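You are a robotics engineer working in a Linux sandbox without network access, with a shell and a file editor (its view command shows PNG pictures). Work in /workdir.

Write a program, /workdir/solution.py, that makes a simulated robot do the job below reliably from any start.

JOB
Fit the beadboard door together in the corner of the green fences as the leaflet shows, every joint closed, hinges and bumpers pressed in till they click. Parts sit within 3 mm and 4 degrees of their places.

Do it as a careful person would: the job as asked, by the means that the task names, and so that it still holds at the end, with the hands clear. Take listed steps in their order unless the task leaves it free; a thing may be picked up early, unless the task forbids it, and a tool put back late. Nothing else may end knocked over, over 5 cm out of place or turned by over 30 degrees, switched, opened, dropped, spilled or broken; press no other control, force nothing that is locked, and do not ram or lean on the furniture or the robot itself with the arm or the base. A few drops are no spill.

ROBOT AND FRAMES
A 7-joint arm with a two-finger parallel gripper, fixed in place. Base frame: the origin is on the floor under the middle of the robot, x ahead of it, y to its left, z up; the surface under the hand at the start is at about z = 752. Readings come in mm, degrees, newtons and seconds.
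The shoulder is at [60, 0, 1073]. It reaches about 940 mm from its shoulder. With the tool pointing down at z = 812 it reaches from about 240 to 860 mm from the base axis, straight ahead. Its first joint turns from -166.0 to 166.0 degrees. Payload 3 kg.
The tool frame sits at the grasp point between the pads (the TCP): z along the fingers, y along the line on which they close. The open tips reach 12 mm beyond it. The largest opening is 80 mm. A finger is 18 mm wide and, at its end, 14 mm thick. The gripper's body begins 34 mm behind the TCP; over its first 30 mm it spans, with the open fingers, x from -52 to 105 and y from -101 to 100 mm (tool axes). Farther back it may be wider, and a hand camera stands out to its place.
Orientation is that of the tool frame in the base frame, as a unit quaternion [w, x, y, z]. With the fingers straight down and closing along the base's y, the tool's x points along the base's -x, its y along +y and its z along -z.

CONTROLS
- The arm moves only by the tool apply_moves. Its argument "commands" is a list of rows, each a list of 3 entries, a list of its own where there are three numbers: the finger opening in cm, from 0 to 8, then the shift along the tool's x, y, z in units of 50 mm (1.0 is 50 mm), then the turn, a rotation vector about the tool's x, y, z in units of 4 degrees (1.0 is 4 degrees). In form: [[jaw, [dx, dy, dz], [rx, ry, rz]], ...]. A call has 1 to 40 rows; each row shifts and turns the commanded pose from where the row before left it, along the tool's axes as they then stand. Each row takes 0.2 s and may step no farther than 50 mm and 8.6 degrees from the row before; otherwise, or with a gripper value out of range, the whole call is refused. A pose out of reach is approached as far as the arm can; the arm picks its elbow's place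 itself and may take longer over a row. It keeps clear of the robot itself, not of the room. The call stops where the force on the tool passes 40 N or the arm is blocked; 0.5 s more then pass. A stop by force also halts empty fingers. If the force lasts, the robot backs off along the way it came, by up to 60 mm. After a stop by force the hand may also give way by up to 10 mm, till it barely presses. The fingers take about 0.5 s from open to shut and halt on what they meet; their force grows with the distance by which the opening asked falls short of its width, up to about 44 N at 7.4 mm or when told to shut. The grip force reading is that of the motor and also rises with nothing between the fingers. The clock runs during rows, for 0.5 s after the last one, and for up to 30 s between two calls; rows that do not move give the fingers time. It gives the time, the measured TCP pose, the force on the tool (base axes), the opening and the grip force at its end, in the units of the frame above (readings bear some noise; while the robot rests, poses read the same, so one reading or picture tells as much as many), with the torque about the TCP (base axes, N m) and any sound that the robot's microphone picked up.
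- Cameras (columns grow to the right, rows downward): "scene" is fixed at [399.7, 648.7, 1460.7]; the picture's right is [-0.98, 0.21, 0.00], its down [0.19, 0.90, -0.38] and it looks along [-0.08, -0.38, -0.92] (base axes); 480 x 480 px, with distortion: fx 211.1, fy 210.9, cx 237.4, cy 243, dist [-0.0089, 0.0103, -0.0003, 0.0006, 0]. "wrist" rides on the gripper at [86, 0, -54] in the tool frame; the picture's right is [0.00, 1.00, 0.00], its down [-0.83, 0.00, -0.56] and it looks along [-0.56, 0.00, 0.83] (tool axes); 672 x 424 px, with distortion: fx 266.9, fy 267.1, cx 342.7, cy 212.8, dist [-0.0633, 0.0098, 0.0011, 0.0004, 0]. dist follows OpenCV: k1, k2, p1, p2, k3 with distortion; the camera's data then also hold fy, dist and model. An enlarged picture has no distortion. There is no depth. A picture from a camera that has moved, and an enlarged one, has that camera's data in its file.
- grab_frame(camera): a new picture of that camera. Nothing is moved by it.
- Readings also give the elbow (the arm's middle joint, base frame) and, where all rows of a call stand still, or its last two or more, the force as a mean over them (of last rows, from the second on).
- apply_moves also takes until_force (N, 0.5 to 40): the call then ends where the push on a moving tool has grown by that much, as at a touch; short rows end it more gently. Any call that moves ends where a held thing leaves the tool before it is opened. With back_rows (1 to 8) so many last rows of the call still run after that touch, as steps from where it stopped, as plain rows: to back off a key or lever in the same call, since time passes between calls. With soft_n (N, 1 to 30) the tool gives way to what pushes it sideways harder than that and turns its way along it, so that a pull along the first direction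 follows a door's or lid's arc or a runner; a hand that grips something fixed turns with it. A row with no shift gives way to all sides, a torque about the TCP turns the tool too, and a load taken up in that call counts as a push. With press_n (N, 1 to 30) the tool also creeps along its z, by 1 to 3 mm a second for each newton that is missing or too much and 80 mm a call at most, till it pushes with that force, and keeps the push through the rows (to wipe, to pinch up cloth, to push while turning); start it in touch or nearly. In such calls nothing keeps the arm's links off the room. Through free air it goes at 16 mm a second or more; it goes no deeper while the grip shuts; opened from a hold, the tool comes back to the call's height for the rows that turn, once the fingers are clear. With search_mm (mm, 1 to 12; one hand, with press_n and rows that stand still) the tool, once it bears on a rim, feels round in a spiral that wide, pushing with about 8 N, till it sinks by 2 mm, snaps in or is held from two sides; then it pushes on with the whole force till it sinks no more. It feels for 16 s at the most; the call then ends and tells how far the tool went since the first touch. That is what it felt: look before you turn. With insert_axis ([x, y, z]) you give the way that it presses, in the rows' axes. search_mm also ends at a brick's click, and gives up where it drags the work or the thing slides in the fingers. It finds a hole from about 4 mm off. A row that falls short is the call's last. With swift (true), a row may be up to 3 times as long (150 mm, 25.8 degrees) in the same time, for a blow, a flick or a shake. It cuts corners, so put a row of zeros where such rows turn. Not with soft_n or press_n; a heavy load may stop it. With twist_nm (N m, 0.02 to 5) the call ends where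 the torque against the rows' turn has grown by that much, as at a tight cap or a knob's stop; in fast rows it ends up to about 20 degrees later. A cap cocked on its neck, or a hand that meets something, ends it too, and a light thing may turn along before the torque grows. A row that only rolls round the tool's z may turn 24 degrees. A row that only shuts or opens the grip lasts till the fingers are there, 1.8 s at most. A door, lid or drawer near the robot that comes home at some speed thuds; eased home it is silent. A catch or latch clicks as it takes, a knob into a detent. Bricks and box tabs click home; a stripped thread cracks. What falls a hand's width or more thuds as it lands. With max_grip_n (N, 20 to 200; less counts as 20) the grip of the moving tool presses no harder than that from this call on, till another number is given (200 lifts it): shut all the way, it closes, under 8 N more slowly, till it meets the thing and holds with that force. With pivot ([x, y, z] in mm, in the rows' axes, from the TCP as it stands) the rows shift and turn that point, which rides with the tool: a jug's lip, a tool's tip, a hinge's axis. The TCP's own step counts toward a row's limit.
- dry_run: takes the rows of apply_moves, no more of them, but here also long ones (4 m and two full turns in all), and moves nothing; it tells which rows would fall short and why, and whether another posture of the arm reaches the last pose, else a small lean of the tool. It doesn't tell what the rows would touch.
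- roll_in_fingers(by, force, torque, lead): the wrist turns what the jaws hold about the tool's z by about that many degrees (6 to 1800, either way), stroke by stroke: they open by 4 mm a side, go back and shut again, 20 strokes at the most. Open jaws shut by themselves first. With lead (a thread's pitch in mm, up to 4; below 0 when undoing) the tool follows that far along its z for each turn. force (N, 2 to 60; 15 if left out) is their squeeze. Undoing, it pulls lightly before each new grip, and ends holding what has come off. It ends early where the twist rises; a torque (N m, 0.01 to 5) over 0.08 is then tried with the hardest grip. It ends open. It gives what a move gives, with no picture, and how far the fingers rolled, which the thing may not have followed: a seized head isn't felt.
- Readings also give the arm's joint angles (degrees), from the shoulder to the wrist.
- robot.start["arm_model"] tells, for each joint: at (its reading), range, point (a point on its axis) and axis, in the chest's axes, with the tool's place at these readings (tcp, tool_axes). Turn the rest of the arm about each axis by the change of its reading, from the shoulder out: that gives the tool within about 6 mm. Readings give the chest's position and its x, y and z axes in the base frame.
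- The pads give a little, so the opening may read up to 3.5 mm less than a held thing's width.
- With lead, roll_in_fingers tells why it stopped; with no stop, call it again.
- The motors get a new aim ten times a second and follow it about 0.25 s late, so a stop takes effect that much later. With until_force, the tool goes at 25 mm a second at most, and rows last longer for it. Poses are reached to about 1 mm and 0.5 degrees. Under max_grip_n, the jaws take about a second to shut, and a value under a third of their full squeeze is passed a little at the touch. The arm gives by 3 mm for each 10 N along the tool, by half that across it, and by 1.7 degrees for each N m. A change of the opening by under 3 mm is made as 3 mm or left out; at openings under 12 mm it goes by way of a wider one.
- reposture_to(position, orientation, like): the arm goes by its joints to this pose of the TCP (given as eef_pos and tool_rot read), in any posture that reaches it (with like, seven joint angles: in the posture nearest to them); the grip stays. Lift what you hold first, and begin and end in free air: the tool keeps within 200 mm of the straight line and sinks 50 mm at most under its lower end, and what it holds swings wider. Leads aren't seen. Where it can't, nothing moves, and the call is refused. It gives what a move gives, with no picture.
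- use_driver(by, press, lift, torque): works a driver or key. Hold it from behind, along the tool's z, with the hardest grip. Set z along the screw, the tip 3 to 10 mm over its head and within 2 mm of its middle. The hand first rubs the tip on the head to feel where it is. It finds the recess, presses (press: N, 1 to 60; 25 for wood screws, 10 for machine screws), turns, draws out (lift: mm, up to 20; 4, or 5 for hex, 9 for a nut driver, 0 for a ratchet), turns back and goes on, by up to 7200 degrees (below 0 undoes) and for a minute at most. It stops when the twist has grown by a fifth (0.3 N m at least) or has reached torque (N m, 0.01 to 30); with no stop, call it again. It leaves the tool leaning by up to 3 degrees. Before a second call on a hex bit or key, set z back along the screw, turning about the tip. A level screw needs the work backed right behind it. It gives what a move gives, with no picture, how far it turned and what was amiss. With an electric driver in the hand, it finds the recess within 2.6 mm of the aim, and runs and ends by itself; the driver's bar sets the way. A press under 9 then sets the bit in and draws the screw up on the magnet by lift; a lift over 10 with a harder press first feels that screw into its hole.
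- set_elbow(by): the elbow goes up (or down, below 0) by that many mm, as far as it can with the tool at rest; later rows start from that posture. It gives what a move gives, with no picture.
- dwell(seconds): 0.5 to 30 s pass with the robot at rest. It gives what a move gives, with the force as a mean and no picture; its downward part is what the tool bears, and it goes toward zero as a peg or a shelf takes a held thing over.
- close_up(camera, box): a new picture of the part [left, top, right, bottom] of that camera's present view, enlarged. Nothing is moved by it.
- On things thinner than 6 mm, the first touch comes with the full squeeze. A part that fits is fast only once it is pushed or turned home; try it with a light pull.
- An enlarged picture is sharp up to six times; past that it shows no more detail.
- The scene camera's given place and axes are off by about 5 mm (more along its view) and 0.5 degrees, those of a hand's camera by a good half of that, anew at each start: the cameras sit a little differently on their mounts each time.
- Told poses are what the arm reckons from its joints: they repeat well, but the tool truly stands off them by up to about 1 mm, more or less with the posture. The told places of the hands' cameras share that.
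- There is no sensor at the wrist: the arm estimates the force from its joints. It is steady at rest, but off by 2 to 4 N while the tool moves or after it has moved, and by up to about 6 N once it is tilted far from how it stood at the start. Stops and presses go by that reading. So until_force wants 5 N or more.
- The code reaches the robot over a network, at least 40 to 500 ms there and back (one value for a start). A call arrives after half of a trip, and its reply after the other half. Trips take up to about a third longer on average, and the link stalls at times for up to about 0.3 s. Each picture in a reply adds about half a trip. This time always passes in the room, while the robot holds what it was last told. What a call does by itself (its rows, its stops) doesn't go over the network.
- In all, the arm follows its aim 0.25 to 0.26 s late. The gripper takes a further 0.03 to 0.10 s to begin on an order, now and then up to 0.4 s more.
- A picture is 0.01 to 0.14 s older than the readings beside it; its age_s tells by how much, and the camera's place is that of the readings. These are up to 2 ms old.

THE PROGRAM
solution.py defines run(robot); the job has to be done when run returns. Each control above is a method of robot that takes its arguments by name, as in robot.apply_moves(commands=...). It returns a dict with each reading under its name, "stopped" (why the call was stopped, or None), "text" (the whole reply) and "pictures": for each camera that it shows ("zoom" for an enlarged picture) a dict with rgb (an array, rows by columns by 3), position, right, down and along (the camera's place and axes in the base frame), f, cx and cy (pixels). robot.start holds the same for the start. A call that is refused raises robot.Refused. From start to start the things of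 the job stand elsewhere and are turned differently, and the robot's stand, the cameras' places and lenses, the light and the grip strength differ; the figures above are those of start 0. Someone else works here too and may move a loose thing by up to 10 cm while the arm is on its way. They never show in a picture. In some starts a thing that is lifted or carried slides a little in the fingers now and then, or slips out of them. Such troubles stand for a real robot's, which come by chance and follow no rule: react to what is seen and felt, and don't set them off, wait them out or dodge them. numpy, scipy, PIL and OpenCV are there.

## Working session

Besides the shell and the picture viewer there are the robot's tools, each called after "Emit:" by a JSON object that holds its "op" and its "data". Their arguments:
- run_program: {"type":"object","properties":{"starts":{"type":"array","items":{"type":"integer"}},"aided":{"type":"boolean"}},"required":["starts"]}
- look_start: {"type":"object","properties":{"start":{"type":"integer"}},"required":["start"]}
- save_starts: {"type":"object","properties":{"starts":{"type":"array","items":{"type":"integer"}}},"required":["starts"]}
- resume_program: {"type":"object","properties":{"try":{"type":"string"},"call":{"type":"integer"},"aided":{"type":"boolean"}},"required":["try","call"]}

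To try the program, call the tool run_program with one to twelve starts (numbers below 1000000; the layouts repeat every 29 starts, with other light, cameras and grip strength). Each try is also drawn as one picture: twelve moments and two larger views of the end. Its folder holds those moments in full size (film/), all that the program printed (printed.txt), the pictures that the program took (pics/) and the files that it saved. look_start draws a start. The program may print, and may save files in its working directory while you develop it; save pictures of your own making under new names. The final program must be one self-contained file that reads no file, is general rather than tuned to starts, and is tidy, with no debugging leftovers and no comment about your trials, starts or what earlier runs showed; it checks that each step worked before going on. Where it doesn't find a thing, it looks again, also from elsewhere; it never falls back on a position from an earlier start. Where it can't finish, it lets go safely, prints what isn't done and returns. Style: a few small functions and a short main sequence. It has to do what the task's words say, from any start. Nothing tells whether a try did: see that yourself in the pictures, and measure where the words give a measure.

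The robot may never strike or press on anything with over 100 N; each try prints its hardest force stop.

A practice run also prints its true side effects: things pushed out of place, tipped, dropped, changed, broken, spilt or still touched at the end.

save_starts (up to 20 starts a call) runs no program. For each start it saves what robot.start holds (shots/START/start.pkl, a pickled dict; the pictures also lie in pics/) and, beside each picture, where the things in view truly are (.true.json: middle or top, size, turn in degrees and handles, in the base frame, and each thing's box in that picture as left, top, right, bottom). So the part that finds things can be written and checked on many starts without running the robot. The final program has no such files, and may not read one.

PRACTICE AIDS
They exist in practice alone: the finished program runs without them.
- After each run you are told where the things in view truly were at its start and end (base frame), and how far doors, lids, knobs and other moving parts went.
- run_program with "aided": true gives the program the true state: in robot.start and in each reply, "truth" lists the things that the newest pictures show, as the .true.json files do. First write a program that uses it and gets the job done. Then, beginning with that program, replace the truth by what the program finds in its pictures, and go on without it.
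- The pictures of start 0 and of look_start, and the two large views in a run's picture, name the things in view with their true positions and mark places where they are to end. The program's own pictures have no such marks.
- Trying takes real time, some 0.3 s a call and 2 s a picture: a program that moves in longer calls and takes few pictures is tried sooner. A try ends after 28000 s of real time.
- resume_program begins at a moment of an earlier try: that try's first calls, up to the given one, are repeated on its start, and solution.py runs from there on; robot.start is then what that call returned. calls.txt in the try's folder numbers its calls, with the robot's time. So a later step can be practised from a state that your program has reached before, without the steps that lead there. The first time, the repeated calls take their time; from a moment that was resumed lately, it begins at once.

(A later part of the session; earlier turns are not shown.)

```bash
cd /workdir && ls && cat build.sh && wc -l src/*.py && cat src/core.py
```

```text
build.sh
pics
runs
shots
solution.py
src
start0
tmp
#!/bin/bash
# build.sh [extra files...]
cd /workdir
{ cat src/core.py; printf '\n\n'; cat src/vision.py src/bench.py; for f in src/hands.py src/job.py; do [ -f $f ] && cat $f; done; for f in "$@"; do cat $f; done; } > solution.py
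python3 -m pyflakes solution.py 2>/dev/null | head; python3 -c "import ast;ast.parse(open('solution.py').read())"; wc -l solution.py
  139 src/bench.py
  370 src/core.py
  202 src/hands.py
  144 src/job.py
  310 src/vision.py
 1165 total
import collections
import functools
import itertools

import cv2
import numpy as np
from scipy import ndimage, optimize
from scipy.spatial import ConvexHull
from scipy.spatial.transform import Rotation

# The bench frame has its origin on the table under the inner corner of the fences. X runs along the
# fence of the first rail, the door lies toward -Y, and Z is up. Lengths are in mm, angles in degrees.
TABLE_GUESS = 740.0
BOARD_Z, STRIP_Z, FENCE_Z, SCREW_Z, DOOR_Z = 12.0, 18.5, 21.0, 21.7, 31.0
BOARD = (-24, 324, -290, 24)
FENCES = [(-24, 324, 0, 24), (-24, 0, -290, 0)]
STRIPS = [(60, 218, -102, -86), (60, 218, -186, -170)]
SCREWS = np.array([(-12, 12), (150.2, 12), (309.6, 12), (-12, -130.4), (-12, -269.9)])
JIG_MIDDLE = np.array([150.0, -133.0, BOARD_Z])
SHOULDER = np.array([60.0, 0.0, 1073.0])
CAMERA_MOUNT = np.array([86.0, 0.0, -54.0])
ARM_LENGTH, WRIST_BACK, WRIST_SIDE = 712.0, 207.0, 88.0
TIP, FINGER_HALF = 12.4, 9.3
OPEN = 80.0


class Trouble(Exception):
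    """A step that did not work."""


# ---------------------------------------------------------------- geometry

def turn(axis, degrees):
    return Rotation.from_euler(axis, degrees, degrees=True).as_matrix()


def wrap(degrees, period=360.0):
    return (degrees + period / 2) % period - period / 2


def unit(degrees):
    return np.array([np.cos(np.radians(degrees)), np.sin(np.radians(degrees)), 0.0])


def bearing(vector):
    return np.degrees(np.arctan2(vector[1], vector[0]))


def up(height):
    return np.array([0.0, 0.0, height])


class Frame:
    """A rigid placement: axes R at the point p."""

    def __init__(self, p=(0, 0, 0), R=np.eye(3)):
        self.p, self.R = np.array(p, float), np.array(R, float)

    @staticmethod
    def flat(x, y, z, yaw):
        return Frame((x, y, z), turn("z", yaw))

    def __call__(self, points):
        return np.asarray(points, float) @ self.R.T + self.p

    def __matmul__(self, other):
        return Frame(self(other.p), self.R @ other.R)

    def inverse(self):
        return Frame(-self.p @ self.R, self.R.T)

    def shifted(self, by):
        return Frame(self.p + by, self.R)

    def at(self, z):
        return Frame((*self.p[:2], z), self.R)

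    def nudged(self, shift, rotation):
        """Shifted and turned (a rotation vector) about its own origin, in the outer axes."""
        return Frame(self.p + shift, Rotation.from_rotvec(rotation, degrees=True).as_matrix() @ self.R)

    def toward(self, other, share):
        rotation = Rotation.from_matrix(other.R @ self.R.T).as_rotvec(True)
        return self.nudged(share * (other.p - self.p), share * rotation)

    @property
    def yaw(self):
        return bearing(self.R[:, 0])


FLIP = np.diag([-1.0, 1.0, -1.0])


def tool_pose(p, heading, lean=0.0, roll=0.0):
    """The hand camera looks toward the heading; with a lean above 0 the wrist tips that way too."""
    return Frame(p, turn("ZYX", [heading, lean, roll]) @ FLIP)


def tool_angles(pose):
    return Rotation.from_matrix(pose.R @ FLIP).as_euler("ZYX", degrees=True)


def camera_pose(target, heading, distance, lean, slant):
    """A tool pose whose camera sees the target at that distance, the ray slanted from the vertical."""
    pose = tool_pose((0, 0, 0), heading, lean)
    ray = unit(heading) * np.sin(np.radians(slant)) - up(np.cos(np.radians(slant)))
    return pose.shifted(target - distance * ray - pose(CAMERA_MOUNT))


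# ---------------------------------------------------------------- pictures

class View:
    """A picture with its camera placed in the bench frame."""

    def __init__(self, picture, bench=Frame(), mount=Frame()):
        self.rgb = picture["rgb"].astype(np.float32)
        self.told = Frame(picture["position"], np.c_[picture["right"], picture["down"], picture["along"]])
        self.focal = np.array([picture["f"], picture.get("fy", picture["f"])])
        self.centre = np.array([picture["cx"], picture["cy"]])
        self.dist = np.array(picture.get("dist", np.zeros(5)))
        self.place(bench, mount)

    def place(self, bench, mount):
        self.camera = bench.inverse() @ self.told @ mount

    def project(self, points):
        local = (np.asarray(points, float) - self.camera.p) @ self.camera.R
        depth = np.maximum(local[..., 2], 1e-3)
        x, y = local[..., 0] / depth, local[..., 1] / depth
        r2 = np.minimum(x * x + y * y, 4.0)
        k1, k2, p1, p2, k3 = self.dist
        k = 1 + r2 * (k1 + r2 * (k2 + r2 * k3))
        bent = [x * k + 2 * p1 * x * y + p2 * (r2 + 2 * x * x), y * k + p1 * (r2 + 2 * y * y) + 2 * p2 * x * y]
        return np.clip(np.stack(bent, -1) * self.focal + self.centre, -2e4, 2e4)

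    def sample(self, image, pixels, outside=0.0):
        pixels = pixels.astype(np.float32)
        return cv2.remap(image, pixels[..., 0], pixels[..., 1], cv2.INTER_LINEAR, borderValue=(outside,) * 4)


class Plan:
    """A level grid on which pictures are laid out as seen from above."""

    def __init__(self, area, pitch):
        self.pitch, self.corner = pitch, np.array([area[0], area[2]], float)
        self.x, self.y = np.meshgrid(np.arange(area[0], area[1], pitch), np.arange(area[2], area[3], pitch))

    def points(self, z):
        return np.stack([self.x, self.y, np.full(self.x.shape, float(z))], -1)

    def draw(self, view, image, z, outside=0.0):
        return view.sample(image, view.project(self.points(z)), outside)

    def place_of(self, column, row):
        return self.corner + np.array([column, row]) * self.pitch


def inside(x, y, boxes):
    return np.any([(x >= a) & (x <= b) & (y >= c) & (y <= d) for a, b, c, d in boxes], axis=0)


def greenness(rgb):
    return np.clip((rgb[..., 1] - np.maximum(rgb[..., 0], rgb[..., 2])) / (rgb[..., 1] + 8) / 0.15, 0, 1)


# ---------------------------------------------------------------- the arm

class Arm:
    """Moves the tool in the bench frame and keeps track of the commanded pose."""

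    def __init__(self, robot):
        self.robot, self.reading = robot, robot.start
        self.bench, self.mount = Frame(), Frame()
        self.aim_in_base, self.jaw = self.pose, OPEN
        self.heard, self.view = "", None

    @property
    def pose(self):
        w, x, y, z = self.reading["tool_rot"]
        return self.bench.inverse() @ Frame(self.reading["eef_pos"], Rotation.from_quat([x, y, z, w]).as_matrix())

    @property
    def aim(self):
        return self.bench.inverse() @ self.aim_in_base

    @property
    def width(self):
        return self.reading["gripper_width"]

    @property
    def force(self):
        return np.array(self.reading["contact_force"]) @ self.bench.R

    @property
    def shoulder(self):
        return self.bench.inverse()(SHOULDER)

    def outward(self, point):
        return bearing(point - self.shoulder)

    def radius(self, point):
        return np.linalg.norm((point - self.shoulder)[:2])

    def wrist_state(self, pose):
        """Bearing and radius from the shoulder, height, and the tool's angles within the wrist's range."""
        heading, lean, roll = tool_angles(pose)
        outward = wrap(self.outward(pose.p) + self.bench.yaw) - self.bench.yaw
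        return np.array([outward, self.radius(pose.p), pose.p[2], wrap(heading - outward - 45) + 45, lean, roll])

    def between(self, a, b, step, turn_step=8.0):
        """Poses from a to b: on a line if they are close, else round the shoulder and within the wrist's range."""
        start, end = self.wrist_state(a), self.wrist_state(b)
        change, length = end - start, np.linalg.norm(b.p - a.p)
        angle = np.linalg.norm([change[0] + change[3], change[4], change[5]])
        count = int(max(1, np.ceil(length * 1.1 / step), np.ceil(angle * 1.05 / turn_step)))
        poses = []
        for t in np.arange(1, count + 1) / count:
            outward, radius, z, heading, lean, roll = start + t * change
            swing = self.shoulder * (1, 1, 0) + radius * unit(outward) + up(z)
            poses.append(tool_pose(a.p + t * (b.p - a.p) if length < 700 else swing, outward + heading, lean, roll))
        return poses

    def rows(self, poses):
        steps = [a.inverse() @ b for a, b in zip([self.aim] + poses, poses)]
        return [[self.jaw / 10, (s.p / 50).tolist(), (Rotation.from_matrix(s.R).as_rotvec(True) / 4).tolist()]
                for s in steps]

    def path(self, goals, step, turn_step=8.0):
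        return [p for a, b in zip([self.aim] + goals, goals) for p in self.between(a, b, step, turn_step)]

    def within_reach(self, pose):
        """A quick test by the arm's length and the wrist's range."""
        span = self.shoulder - pose((0, 0, -WRIST_BACK))
        along = span @ pose.R[:, 2]
        stretch = np.hypot(along, np.sqrt(span @ span - along ** 2) - WRIST_SIDE)
        return stretch < ARM_LENGTH and abs(self.wrist_state(pose)[3] - 45) < 162

    def can_follow(self, *goals):
        poses = self.path(list(goals), 400, 60)
        return "would fall short" not in self.robot.dry_run(commands=self.rows(poses))

    def move(self, *goals, jaw=None, step=45.0, rest=0, **options):
        """Goes through the goals, and tells why it stopped early, if it did."""
        self.jaw = self.jaw if jaw is None else float(np.clip(jaw, 0, OPEN))
        poses = self.path(list(goals), step)
        poses += [poses[-1] if poses else self.aim] * rest
        for first in range(0, len(poses), 40):
            part = poses[first:first + 40]
            self.reading = self.robot.apply_moves(commands=self.rows(part), **options)
            self.heard += self.reading["text"]
            self.aim_in_base = self.bench @ part[-1]
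            free, miss = np.linalg.norm(self.force) < 8, np.linalg.norm(self.pose.p - self.aim.p)
            if self.reading["stopped"] or (free and miss > 6):
                self.aim_in_base = self.bench @ self.pose
                return self.reading["stopped"] or "the pose was not reached"
        if np.linalg.norm(self.force) < 4:
            self.aim_in_base = self.bench @ self.aim.toward(self.pose, 0.3)
        return None

    def rise(self, height):
        self.move(self.aim.shifted(up(height)), rest=2)

    def picture(self):
        self.view = View(self.robot.grab_frame(camera="wrist")["pictures"]["wrist"], self.bench, self.mount)
        return self.view

    def enlarge(self, points):
        """A close-up of these points, which the last picture must show from the present pose."""
        pixels, size = self.view.project(points), np.array(self.view.rgb.shape[1::-1])
        half = size / 2 * np.clip((np.ptp(pixels, axis=0) / size).max(), 1 / 6, 1)
        middle = np.clip((pixels.min(0) + pixels.max(0)) / 2, half, size - half)
        reply = self.robot.close_up(camera="wrist", box=[*(middle - half), *(middle + half)])
        return View(reply["pictures"]["zoom"], self.bench, self.mount)


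# ---------------------------------------------------------------- the jig and the camera's mount

# (target's X and Y, heading from outward, distance, lean, slant)
JIG_VIEWS = [(150, -133, -80, 320, 20, 4), (150, -133, 0, 400, 25, 2), (150, -133, 0, 300, -5, 24), (150, -133, 90, 330, 25, 0),
             (150, -133, 180, 330, 10, 12), (150, -133, 180, 300, 38, -14), (390, -133, 180, 380, 20, 4), (-90, -133, 180, 380, 20, 4),
             (-12, -200, 180, 150, 10, 12), (-12, -200, 90, 150, 20, 12), (-12, -200, 0, 150, 10, 25), (-12, -200, -90, 150, 20, 12)]


def match_jig(view):
    """The score and the rough frame of the best match of the jig's green pattern in a picture."""
    plan = Plan((-500, 1200, -1000, 1000), 6)
    green = plan.draw(view, greenness(view.rgb), TABLE_GUESS + 18)
    offsets = Plan((-240, 241, -240, 241), 6).points(0)
    best = (-1.0, None)
    for yaw in range(-180, 180, 3):
        x, y, _ = np.moveaxis(offsets @ turn("z", yaw) + JIG_MIDDLE, -1, 0)
        painted = inside(x, y, FENCES + STRIPS)
        bare = inside(x, y, [BOARD]) & ~painted
        kernel = (painted / painted.sum() - bare / bare.sum()).astype(np.float32)
        _, score, _, cell = cv2.minMaxLoc(cv2.filter2D(green, -1, kernel, borderType=cv2.BORDER_CONSTANT))
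        if score > best[0]:
            middle = Frame.flat(*plan.place_of(*cell), TABLE_GUESS, yaw)
            best = (score, middle @ Frame(-JIG_MIDDLE * (1, 1, 0)))
    return best


def find_screws(view):
    """(index, pixel) of the fence screws: small spots with green all round."""
    plan = Plan((-80, 380, -340, 80), 0.5)
    rgb = plan.draw(view, view.rgb, SCREW_Z)
    tint = (rgb[..., 1] - (rgb[..., 0] + rgb[..., 2]) / 2) / (rgb.mean(-1) + 10)
    green = greenness(rgb) > 0.8
    if not green.any():
        return []
    _, _, stats, centres = cv2.connectedComponentsWithStats((tint < np.median(tint[green]) / 2).astype(np.uint8))
    found = []
    for (_, _, w, h, area), centre in zip(stats, centres):
        place = plan.place_of(*centre)
        index = np.linalg.norm(SCREWS - place, axis=1).argmin()
        if 80 < area < 350 and max(w, h) < 26 and np.linalg.norm(SCREWS[index] - place) < 40:
            found.append((index, view.project([*place, SCREW_Z])))
    return found


def calibrate(arm, views):
    """Solves the jig's frame and the camera's true place on the hand from the screws in several views."""
    sightings = [(view, find_screws(view)) for view in views]
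    sightings = [(view, seen) for view, seen in sightings if seen]
    if sum(len(seen) for _, seen in sightings) < 14:
        return False

    def frames(x):
        return arm.bench @ Frame.flat(*x[:4]), Frame().nudged(x[4:7], x[7:])

    def misfit(x):
        errors = [x[4:7] / 20, x[7:] / 2]
        for view, seen in sightings:
            view.place(*frames(x))
            errors += [view.project([*SCREWS[index], SCREW_Z]) - pixel for index, pixel in seen]
        return np.concatenate(errors)

    fit = optimize.least_squares(misfit, np.zeros(10), loss="soft_l1", f_scale=0.4)
    if np.median(np.abs(fit.fun)) > 0.5:
        return False
    arm.bench, arm.mount = frames(fit.x)
    for view in views:
        view.place(arm.bench, arm.mount)
    return True


def find_jig(arm):
    """Sets a rough bench frame, from the first pictures or else from a look round."""
    views = [View(picture) for picture in arm.robot.start["pictures"].values()]
    arm.move(arm.aim.at(max(arm.aim.p[2], TABLE_GUESS + 310)))
    for way in (0, 45, 90, -45, -90, 0):
        score, frame = max(map(match_jig, views), key=lambda match: match[0])
        if score > 0.3:
            arm.bench = frame
            return
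        arm.move(tool_pose(SHOULDER + 480 * unit(way) + up(60), way + 90, 20), rest=2)
        views = [arm.picture()]
    raise Trouble("the green fences are not in sight")


def measure_jig(arm):
    """Calibrates on the jig, and returns the colour of its white board."""
    views = []
    for x, y, heading, distance, lean, slant in JIG_VIEWS * 2:
        target = np.array([x, y, FENCE_Z])
        arm.move(camera_pose(target, arm.outward(JIG_MIDDLE) + heading, distance, lean, slant), rest=2)
        views.append(arm.picture())
        if len(views) >= len(JIG_VIEWS) and calibrate(arm, views):
            board = np.array(spots(range(20, 300, 20), (-50, -135, -230), BOARD_Z))[None]
            return np.median([view.sample(view.rgb, view.project(board))[0] for view in views[:4]], axis=(0, 1))
    raise Trouble("the fences are not seen well enough")
```

```bash
cd /workdir && cat src/vision.py
```

```text
# ---------------------------------------------------------------- shapes

def block(x0, x1, y0, y1, z0, z1):
    return np.array(list(itertools.product((x0, x1), (y0, y1), (z0, z1))), float)


def rod(x, y, *rings):
    """The corners of a round body along z, given as (radius, z) rings."""
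    return np.array([(x, y, z) + radius * unit(angle) for radius, z in rings for angle in range(0, 360, 15)])


def ring(x, y, z, radius):
    points = rod(x, y, (radius, z + 0.05))
    return np.vstack([points, points[:1]])


class Solid:
    """A convex body."""

    def __init__(self, corners):
        self.corners, self.hull = corners, ConvexHull(corners)
        self.planes = self.hull.equations[np.unique(self.hull.equations.round(4), axis=0, return_index=True)[1]]

    def gap(self, points):
        """How far the points lie outside (below 0: inside)."""
        return (points @ self.planes[:, :3].T + self.planes[:, 3]).max(-1)

    def hides(self, points, eye):
        height = points @ self.planes[:, :3].T + self.planes[:, 3] + 0.03
        rate = (eye - points) @ self.planes[:, :3].T
        crossing = -height / np.where(np.abs(rate) < 1e-9, 1e-9, rate)
        return np.where(rate < 0, crossing, 0).max(1).clip(0) < np.where(rate >= 0, crossing, 1).min(1).clip(max=1)

    def edges(self):
        """(start, end, one face's normal, the other's) for each edge."""
        normals = self.hull.equations[:, :3]
        for face, (corners, others) in enumerate(zip(self.hull.simplices, self.hull.neighbors)):
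            for k, other in enumerate(others):
                if other > face and normals[face] @ normals[other] < 0.9999:
                    yield (*self.corners[np.delete(corners, k)], normals[face], normals[other])


class Shape:
    """What a thing looks like: convex bodies, lines drawn on them, and spots that show its colour."""

    def __init__(self, name, bodies, lines=(), colour=None, spots=((0, 0, 0),), pitch=6.0, period=360):
        self.name, self.colour, self.spots, self.pitch, self.period = name, colour, np.array(spots), pitch, period
        self.solids = [Solid(body) for body in bodies]
        self.level = self.spots[:, 2].mean()
        edges = [edge for solid in self.solids for edge in solid.edges()]
        edges += [(a, b, up(1), up(-1)) for line in lines for a, b in zip(line, line[1:])]
        samples = []
        for a, b, one, other in edges:
            length = np.linalg.norm(b - a)
            count = max(1, round(length / pitch))
            samples += [(a + (b - a) * (k + 0.5) / count, (b - a) / length, one, other, [length / count] * 3)
                        for k in range(count)]
        samples = np.array(samples)
        buried = sum((solid.gap(samples[:, 0]) < 0.01 for solid in self.solids), np.zeros(len(samples))) > 1
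        self.points, self.tangents, self.one, self.other, lengths = np.moveaxis(samples[~buried], 1, 0)
        self.lengths = lengths[:, 0]
        self.corners = np.vstack(list(bodies) + list(lines))
        self.size = np.linalg.norm(self.corners[:, :2], axis=1).max()
        self.probes = self.points[::max(1, len(self.points) // 250)]

    def outline(self, frame, eye):
        """Points, tangents and lengths of the edges that show from the eye."""
        eye = frame.inverse()(eye)
        rays = eye - self.points
        shown = np.flatnonzero((rays * self.one).sum(1) * (rays * self.other).sum(1) < 0)
        for solid in self.solids:
            shown = shown[~solid.hides(self.points[shown], eye)]
        return frame(self.points[shown]), self.tangents[shown] @ frame.R.T, self.lengths[shown]


def spots(xs, ys, z):
    return list(itertools.product(xs, ys, [z]))


def stile(name, holes):
    return Shape(name, [block(-27, 27, -130, 130, 0, 19)], [ring(x, y, 19, radius) for x, y, radius in holes],
                 "brown", spots((-21, 21), range(-120, 121, 30), 19), 2.5)


def hinge(name, frame, colour_spots):
    """The bodies are given upright, with the origin where the cup meets the door's face."""
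    bodies = [rod(0, 0, (17.3, -11.5), (17.3, 0)), rod(0, 0, (19, 0), (19, 2)), block(-2.5, 14.5, -31, 31, 0, 2),
              block(-10, 8, -7, 7, 2, 19.5), block(-16.3, -2, -8.5, 8.5, 16, 69.5)]
    bodies += [rod(6, y, (3, -10), (4, -8.5), (4, 0)) for y in (-24, 24)]
    dots = [Frame((-1.2, 0, z), turn("y", 90))(ring(0, 0, 0, 3.75)) for z in (33.8, 55.7)]
    return Shape(name, [frame(body) for body in bodies], [frame(dot) for dot in dots], "grey", frame(colour_spots), 1.5)


def bumper(name, frame, colour_spots):
    """The bodies are given upright, with the origin in the middle of the head."""
    bodies = [rod(0, 0, (6, -3.7), (6.5, -3.3), (6.5, 3.3), (5.2, 4.8)), rod(0, 0, (1.5, -11.5), (2.4, -10.3), (2.4, -3.7))]
    return Shape(name, [frame(body) for body in bodies], [], "black", frame(colour_spots), 0.8)


# A hinge or a bumper lies with its tail, the end that will be on top, along x.
HINGE_LYING = Frame((-25, 0, 18.3), turn("y", 92.4) @ turn("z", 180))
BUMPER_LYING = Frame((0, 0, 6.5), turn("y", 90) @ turn("z", 180))
HINGE_SPOTS = [(-2, 0, z) for z in range(22, 66, 6)] + [(8, 0, 10), (8, -24, 1), (8, 24, 1), (14, 0, -5)]
BUMPER_SPOTS = [(0, y, z) for y in (-3.5, 0, 3.5) for z in (-1.5, 2)]
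CUPS, BUMPER_HOLES = [(-4.5, 75), (-4.5, -75)], [(-13, 112), (-13, -112)]

HINGE_STILE = stile("hinge stile", [(x, y, 17.5) for x, y in CUPS]
                    + [(x + 6, y + side, 4.3) for x, y in CUPS for side in (-24, 24)])
CLOSING_STILE = stile("closing stile", [(x, y, 2.8) for x, y in BUMPER_HOLES])
RAIL = Shape("rail", [block(-27, 27, -86, 86, 0, 19), block(-27, 17, -95, 95, 6.4, 12.6)], [],
             "brown", spots((-21, 21), range(-80, 81, 32), 19), 2.5)
SLAT = Shape("slat", [np.vstack([block(-21.3, 21.3, -75, 75, 0, 11.7), block(-20.4, 20.4, -75, 75, 0, 12.7)]),
                      block(-19.5, 19.5, -84.5, 84.5, 0, 6)], [], "white", spots((-15, 15), range(-66, 67, 33), 12.7), 2.5, 180)
HINGE = hinge("hinge", HINGE_LYING, HINGE_SPOTS)
BUMPER = bumper("bumper", BUMPER_LYING, BUMPER_SPOTS)
UPRIGHT_HINGE = hinge("hinge", Frame(), HINGE_SPOTS)
UPRIGHT_BUMPER = bumper("bumper", Frame(), BUMPER_SPOTS)
HOLDER = Shape("holder", [block(-20, 20, -45, 45, 0, 16)], [ring(0, y, 16, 2.8) for y in (-22, 22)],
               "wood", spots((-12, 12), (-36, 0, 36), 16), 2.5, 180)
SHEET = np.array([(-210, 25, 49), (-210, 0, 0), (210, 0, 0), (210, 25, 49)], float)
LEAFLET = Shape("leaflet", [], [SHEET], "white", spots(range(-200, 201, 20), [2.5], 5), 3.0)
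TENT = Shape("leaflet", [np.array([(x, y, z) for x in (-214, 214) for y, z in ((-6, 0), (135, 277), (199, 0))], float)])
JIG = Shape("jig", [block(*BOARD, 0, BOARD_Z)] + [block(*box, BOARD_Z, FENCE_Z) for box in FENCES]
            + [block(*box, BOARD_Z, STRIP_Z) for box in STRIPS])
PALM = Shape("palm", [block(-32, 32, -102, 102, -104, -34), block(-52, 0, -45, 45, -104, -44.6),
                      block(0, 105, -50, 50, -104, -49), rod(0, 0, (55, -270), (55, -104))], pitch=12.0)


@functools.lru_cache(None)
def fingers(opening, spare=0.0):
    """The two fingers, grown by the spare length."""
    x, y = FINGER_HALF + spare, opening / 2 - spare
    wrist_end = block(-x - 2, x + 2, y + 6, y + 33 + 2 * spare, -35, -34)
    knuckle = block(-x, x, y, y + 15 + 2 * spare, -7, -6)
    tip = block(-x, x, y, y + 13.8 + 2 * spare, TIP - 1, TIP + spare)
    bodies = [np.vstack([knuckle, end]) * (1, side, 1) for end in (tip, wrist_end) for side in (1, -1)]
    return Shape("fingers", bodies, pitch=3.0)


# ---------------------------------------------------------------- finding things in a picture

EDGE_RANGE = (0.01, 0.06)
ALL_WAYS = 0.3 * np.eye(6).reshape(6, 2, 3)
SLIDES = ALL_WAYS[[0, 1, 5]]


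class Thing:
    """A shape at a place, with how well a picture bore that out."""

    def __init__(self, shape, frame, score=0.0):
        self.shape, self.frame, self.score = shape, frame, score

    def gap(self, points):
        local = self.frame.inverse()(points)
        return np.min([np.full(local.shape[:-1], 1e3)] + [solid.gap(local) for solid in self.shape.solids], axis=0)

    @property
    def corners(self):
        return self.frame(self.shape.corners)

    def clearance(self, other):
        mine, theirs = self.corners, other.corners
        apart = np.maximum(mine.min(0) - theirs.max(0), theirs.min(0) - mine.max(0)).max()
        return apart if apart > 20 else min(a.gap(b.frame(b.shape.probes)).min() for a, b in ((self, other), (other, self)))

    def hides(self, points, eye):
        back = self.frame.inverse()
        return np.any([solid.hides(back(points), back(eye)) for solid in self.shape.solids], axis=0)

    def overlaps(self, other):
        return any((a.gap(b.frame(b.shape.spots) - up(2)) < 1).mean() > 0.25 for a, b in ((self, other), (other, self)))

    def moved(self, frame):
        return Thing(self.shape, frame, self.score)


def ramp(value, low, high):
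    return np.clip((value - low) / (high - low), 0, 1)


class Sight:
    """The edges and colours of a view, apart from what the hand and other things hide."""

    def __init__(self, view, white, blockers):
        self.view, self.eye, self.blockers = view, view.camera.p, blockers
        red, green, blue = np.log(cv2.GaussianBlur(view.rgb, (0, 0), 0.8) / white + 0.06).transpose(2, 0, 1)
        self.tones = np.dstack([green, 2 * (red - green), 1.5 * (red - blue)])
        self.slopes = [cv2.Sobel(self.tones, -1, *axis) / 8 for axis in ((1, 0), (0, 1))]
        brown, pale = ramp(red - green, 0.2, 0.32), ramp(red - blue, 0.3, 0.18) * (1 - greenness(view.rgb / white * 200))
        light = np.log(cv2.medianBlur(view.rgb[..., 1].astype(np.uint8), 101) / white[1] + 0.06)
        self.colours = {"brown": brown, "white": pale * ramp(green - light, -0.7, -0.4), "grey": pale,
                        "black": ramp(green, -0.45, -0.75) * ramp(red - blue, 0.35, 0.2),
                        "wood": (1 - brown) * (1 - pale)}

    def shows(self, points):
        pixels, flat = self.view.project(points), points.reshape(-1, 3)
        shown = ((pixels > 3) & (pixels < np.array(self.view.rgb.shape[1::-1]) - 4)).all(-1).ravel()
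        for thing in self.blockers:
            shown[shown] = ~thing.hides(flat[shown], self.eye)
        return shown.reshape(points.shape[:-1])

    def edge_strength(self, pixels, normals):
        """How steeply the tones change across an edge with these normals, less how they change along it."""
        gx, gy = (self.view.sample(slope, pixels) for slope in self.slopes)
        nx, ny = normals[..., :1], normals[..., 1:]
        return np.maximum(np.linalg.norm(gx * nx + gy * ny, axis=-1) - np.linalg.norm(gy * nx - gx * ny, axis=-1), 0)

    def trace(self, shape, frame):
        """The outline's points that show, their pixels and normals, their lengths, and the share that shows."""
        points, tangents, lengths = shape.outline(frame, self.eye)
        shown = self.shows(points)
        pixels = self.view.project(points)
        along = self.view.project(points + 0.2 * tangents) - pixels
        scale = np.linalg.norm(along, axis=1) + 1e-9
        weights = lengths * scale
        normals = along[:, ::-1] * (1, -1) / scale[:, None]
        return points[shown], pixels[shown], normals[shown], weights[shown], lengths[shown].sum() / lengths.sum()

    def score(self, shape, frame):
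        """From 0 to 1: how much of the outline and of the colour is there."""
        points, pixels, normals, weights, share = self.trace(shape, frame)
        inner = frame(shape.spots)
        inner = inner[self.shows(inner)]
        if len(points) < 12 or not len(inner):
            return 0.0
        slack = max(0.6, 0.3 * self.magnification(frame.p))
        strength = self.edge_strength(pixels[:, None] + normals[:, None] * slack * np.c_[-1:2], normals[:, None]).max(1)
        colour = self.view.sample(self.colours[shape.colour], self.view.project(inner)[None]).mean()
        return np.average(ramp(strength, *EDGE_RANGE), weights=weights) * ramp(colour, 0, 0.7) * ramp(share, -0.2, 0.6)

    def magnification(self, point):
        return self.view.focal[0] / np.linalg.norm(point - self.eye)

    def fit(self, shape, frame, doubt, moves=SLIDES):
        """Moves the shape, from up to `doubt` mm off, till its outline lies on the picture's edges."""
        for share in (1, 0.6, 0.35, 0.2, 0.1, 0.1):
            points, pixels, normals, weights, _ = self.trace(shape, frame)
            if len(points) < 12:
                break
            span = max(1.5, doubt * share * self.magnification(frame.p))
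            offsets = np.linspace(-span, span, 25)
            strength = self.edge_strength(pixels[:, None] + normals[:, None] * offsets[:, None], normals[:, None])
            merit = np.sqrt(strength) * (1 - 0.4 * (offsets / span) ** 2)
            near = np.abs(offsets - offsets[merit.argmax(1), None]) <= max(1.0, span / 12)
            pull = (strength * near) ** 2 + 1e-12
            found = (pull * offsets).sum(1) / pull.sum(1)
            weights = weights / weights.mean() * ramp((strength * near).max(1), *EDGE_RANGE)
            rates = np.array([((self.view.project(frame.nudged(*move)(frame.inverse()(points))) - pixels) * normals).sum(1)
                              for move in moves]).T
            amounts = np.zeros(len(moves))
            for scale in np.geomspace(span, max(0.5, span / 4), 6):
                trust = weights / (1 + ((found - rates @ amounts) / scale) ** 2) ** 2
                amounts = np.linalg.solve((rates.T * trust) @ rates + 0.02 * np.eye(len(moves)), (rates.T * trust) @ found)
            frame = frame.nudged(*np.tensordot(amounts, moves, 1))
        return Thing(shape, frame, self.score(shape, frame))

    def search(self, shape, middle, radius, yaws=None):
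        """The things of this shape that lie within the radius of the middle and at its height, best first."""
        pitch, level = shape.pitch, middle[2] + shape.level
        cells, margin = int(radius / pitch), int((1.3 * shape.size + 10) / pitch)
        half = (cells + margin) * pitch
        plan = Plan((middle[0] - half, middle[0] + half + 0.1, middle[1] - half, middle[1] + half + 0.1), pitch)
        colour = plan.draw(self.view, self.colours[shape.colour], level)
        if cv2.blur(colour, (9, 9))[margin:-margin, margin:-margin].max() < 0.45:
            return []
        shown = self.shows(plan.points(level))
        colour = np.where(shown, colour, 0.3)
        blur = max(0.01, 0.4 * pitch * self.magnification(middle))
        tones = plan.draw(self.view, cv2.GaussianBlur(self.tones, (0, 0), blur), level)
        gx, gy = (cv2.Sobel(tones, -1, *axis) / 8 for axis in ((1, 0), (0, 1)))
        across = [np.linalg.norm(gx * float(c) + gy * float(s), axis=-1) for c, s, _ in map(unit, np.arange(12) * 15)]
        edges = [np.where(shown, cv2.dilate(ramp(across[k] - across[k - 6], *EDGE_RANGE), np.ones((2, 2))), 0.3)
                 for k in range(12)]

        def cast(points):
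            """Where the points seem to lie on the plan, in cells from its middle."""
            seen = self.eye + (points - self.eye) * ((self.eye[2] - level) / (self.eye[2] - points[:, 2]))[:, None]
            return (seen - middle)[:, :2] / pitch

        def gather(images, places):
            starts = (np.round(places).astype(int) + margin).clip(0, 2 * margin)
            return sum(image[y:y + 2 * cells + 1, x:x + 2 * cells + 1] for image, (x, y) in zip(images, starts)) / len(starts)

        yaws = np.arange(0, 360 if shape.size < 60 else 180, min(15, 140 * pitch / shape.size)) if yaws is None else yaws
        scores = []
        for yaw in yaws:
            frame = Frame.flat(*middle, yaw)
            points, tangents, lengths = shape.outline(frame, self.eye)
            picks = np.searchsorted(np.cumsum(lengths), (np.arange(70) + 0.5) / 70 * lengths.sum())
            places = cast(points[picks])
            sides = np.round(bearing((cast(points[picks] + tangents[picks]) - places).T) / 15).astype(int) + 6
            scores.append(gather([edges[side % 12] for side in sides], places + 0.5)
                          * ramp(gather(itertools.repeat(colour), cast(frame(shape.spots))), 0, 0.7))
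        best, turns = np.max(scores, 0), np.argmax(scores, 0)
        peaks = np.argwhere((best == ndimage.maximum_filter(best, 7)) & (best > 0.3))
        found = []
        for row, column in sorted(peaks, key=lambda cell: -best[tuple(cell)])[:5]:
            place = middle + np.array([column - cells, row - cells, 0]) * pitch
            found += [self.fit(shape, Frame.flat(*place, yaws[turns[row, column]] + flip), 2.5 * pitch)
                      for flip in ([0, 180] if shape.colour == "brown" else [0])]
        return distinct(found)


def distinct(things):
    """The best-seen things that do not overlap."""
    kept = []
    for thing in sorted(things, key=lambda thing: -thing.score):
        if thing.score > 0.3 and not any(thing.overlaps(other) for other in kept):
            kept.append(thing)
    return kept
```

```bash
cd /workdir && cat src/bench.py
```

```text
# ---------------------------------------------------------------- what lies where, and the ways between

TABLE = (-470, 785, -332, 260)
HAND_LIMIT_X, LANE_X, LANE_Y = -492.0, (-330.0, 600.0), -130.0
LOOSE_SHAPES = (HINGE_STILE, CLOSING_STILE, RAIL, SLAT, HINGE, BUMPER, HOLDER)
SURVEY = [(-330, -190), (-330, 60), (-90, 60), (-90, -190), (170, 70), (420, 60), (420, -190), (660, -190), (660, 60)]
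LEAST_SCORE = {HINGE: 0.5, HOLDER: 0.58}
# (heading from outward, lean, slant)
OVERHEAD = [(180, 26, 0), (180, 30, -10), (180, 34, -20), (135, 26, 0), (90, 24, 0), (90, 10, 12), (0, 15, 10), (0, 0, 30)]


class Workbench:
    """The things on the table, as last seen."""

    def __init__(self, arm, white):
        self.arm, self.white = arm, white
        self.fixed, self.loose, self.built = [Thing(JIG, Frame())], [], []
        self.held = None

    @property
    def things(self):
        return self.fixed + self.built + self.loose

    def moving_parts(self, pose, opening, held=None):
        load = [Thing(held.shape, pose @ held.frame)] if held else []
        return [Thing(PALM, pose), Thing(fingers(round(opening)), pose)] + load

    def room(self, parts, ignore=None):
        """The least distance from these parts to the table, to its end and to the things on it."""
        corners = np.vstack([part.corners for part in parts])
        gaps = [part.clearance(thing) for part in parts for thing in self.things if thing is not ignore]
        return min(gaps + [corners[:, 2].min(), corners[:, 0].min() - HAND_LIMIT_X + 10])

    def fits(self, pose, opening, margin, ignore=None):
        return self.arm.within_reach(pose) and self.room(self.moving_parts(pose, opening), ignore) > margin

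    def routes(self, goal):
        """Ways to the goal, the lowest first: straight across, or by the free lane over the jig."""
        start = self.arm.aim
        for rise in (0, 12, 25, 40, 55, 70, 90, 130, 200, 280):
            ends = [pose.at(max(pose.p[2], min(start.p[2], goal.p[2]) + rise)) for pose in (start, goal)]
            lane = [Frame((np.clip(end.p[0], *LANE_X), LANE_Y, end.p[2]), end.R) for end in ends]
            yield ends
            yield [ends[0], *lane, ends[1]]

    def route(self, goal, then, margin=11.0):
        arm = self.arm
        opening = arm.width if self.held else max(arm.jaw, arm.width)
        for route in self.routes(goal):
            poses = [pose for a, b in zip(route, route[1:]) for pose in arm.between(a, b, 18)]
            if (all(map(arm.within_reach, poses))
                    and all(self.room(self.moving_parts(pose, opening, self.held)) > margin for pose in poses)
                    and arm.can_follow(*route, goal, *then)):
                return route + [goal]
        return None

    def travel(self, goal, then=()):
        """Goes to the goal clear of everything, if it can go on from there, and tells whether it arrived."""
        for _ in range(3):
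            route = self.route(goal, then)
            if not route:
                return False
            if not self.arm.move(*route, step=30 if self.held else 45, rest=2):
                return True
            if self.held and self.arm.width < 5:
                return False
        return False

    def go_over(self, point, distance):
        for heading, lean, slant in OVERHEAD:
            pose = camera_pose(point, self.arm.outward(point) + heading, distance, lean, slant)
            if self.fits(pose, OPEN, 12) and self.travel(pose):
                return
        raise Trouble("there is no way to a good view")

    def look(self, focus=None):
        """What the hand camera sees; with a focus, a close-up of that thing after a plain look."""
        if focus:
            view = self.arm.enlarge(np.vstack([focus.corners + 8 * unit(way) for way in range(0, 360, 90)]))
        else:
            view = self.arm.picture()
        return Sight(view, self.white, self.fixed[1:] + [Thing(fingers(round(self.arm.width), 1.5), self.arm.pose)])

    def find_leaflet(self):
        for x in (100, 250, -50):
            self.arm.move(camera_pose(np.array([x, -230.0, 0]), 90, 390, -5, 0), rest=2)
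            sight = self.look()
            found = distinct([thing for middle in (-50.0, 150.0, 350.0)
                              for thing in sight.search(LEAFLET, np.array([middle, 170, 0]), 130, range(-30, 31, 2))])
            if found and found[0].score > 0.8:
                self.fixed.append(Thing(TENT, found[0].frame))
                return
        raise Trouble("the leaflet is not in sight, so the arm cannot keep clear of it")

    def confirm(self, thing):
        """The thing as a close-up shows it, its way round included."""
        sight, frame = self.look(thing), thing.frame
        turns = range(0, 360, 30) if thing.shape is BUMPER else range(0, thing.shape.period, 180)
        fits = [sight.fit(thing.shape, frame.nudged(0, up(yaw)), 3) for yaw in turns]
        return max(fits, key=lambda fit: fit.score)

    def plausible(self, thing):
        inner = thing.frame(thing.shape.spots)
        return inside(*thing.frame.p[:2], [TABLE]) and all(other.gap(inner).min() > 0 for other in self.fixed + self.built)

    def scan(self, middle, radius=140):
        """Looks at a square of the table from above, and renews what is known of it."""
        self.arm.jaw = OPEN
        self.go_over(middle, 400)
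        sight = self.look()
        found = [thing for shape in LOOSE_SHAPES for thing in sight.search(shape, middle, radius)]
        found = [self.confirm(thing) for thing in distinct(list(filter(self.plausible, found))) if thing.score > 0.5]
        elsewhere = [thing for thing in self.loose if np.abs(thing.frame.p - middle)[:2].max() > radius - 25]
        self.loose = distinct(elsewhere + [thing for thing in found if thing.score > LEAST_SCORE.get(thing.shape, 0.7)])

    def survey(self):
        for x, y in SURVEY:
            self.scan(np.array([x, y, 0.0]))

    def find(self, shape):
        """The loose things of this shape; if none is known, the table is searched anew, from shifted places."""
        for (dx, dy), (x, y) in itertools.product(((0, 0), (50, 40)), SURVEY):
            things = [thing for thing in self.loose if thing.shape is shape]
            if things:
                return things
            self.scan(np.array([x + dx, y + dy, 0.0]))
        raise Trouble(f"no {shape.name} is to be found")

    def still_there(self, thing, doubt=5, least=None):
        """Renews the thing's place from where the hand is. If it has gone, looks round for it."""
        seen = self.look().fit(thing.shape, thing.frame, doubt + 1)
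        least = least or 0.85 * LEAST_SCORE.get(thing.shape, 0.7)
        if seen.score > least and np.linalg.norm(seen.frame.p - thing.frame.p) < doubt:
            thing.frame = seen.frame
            return True
        self.scan(thing.frame.p)
        return False
```

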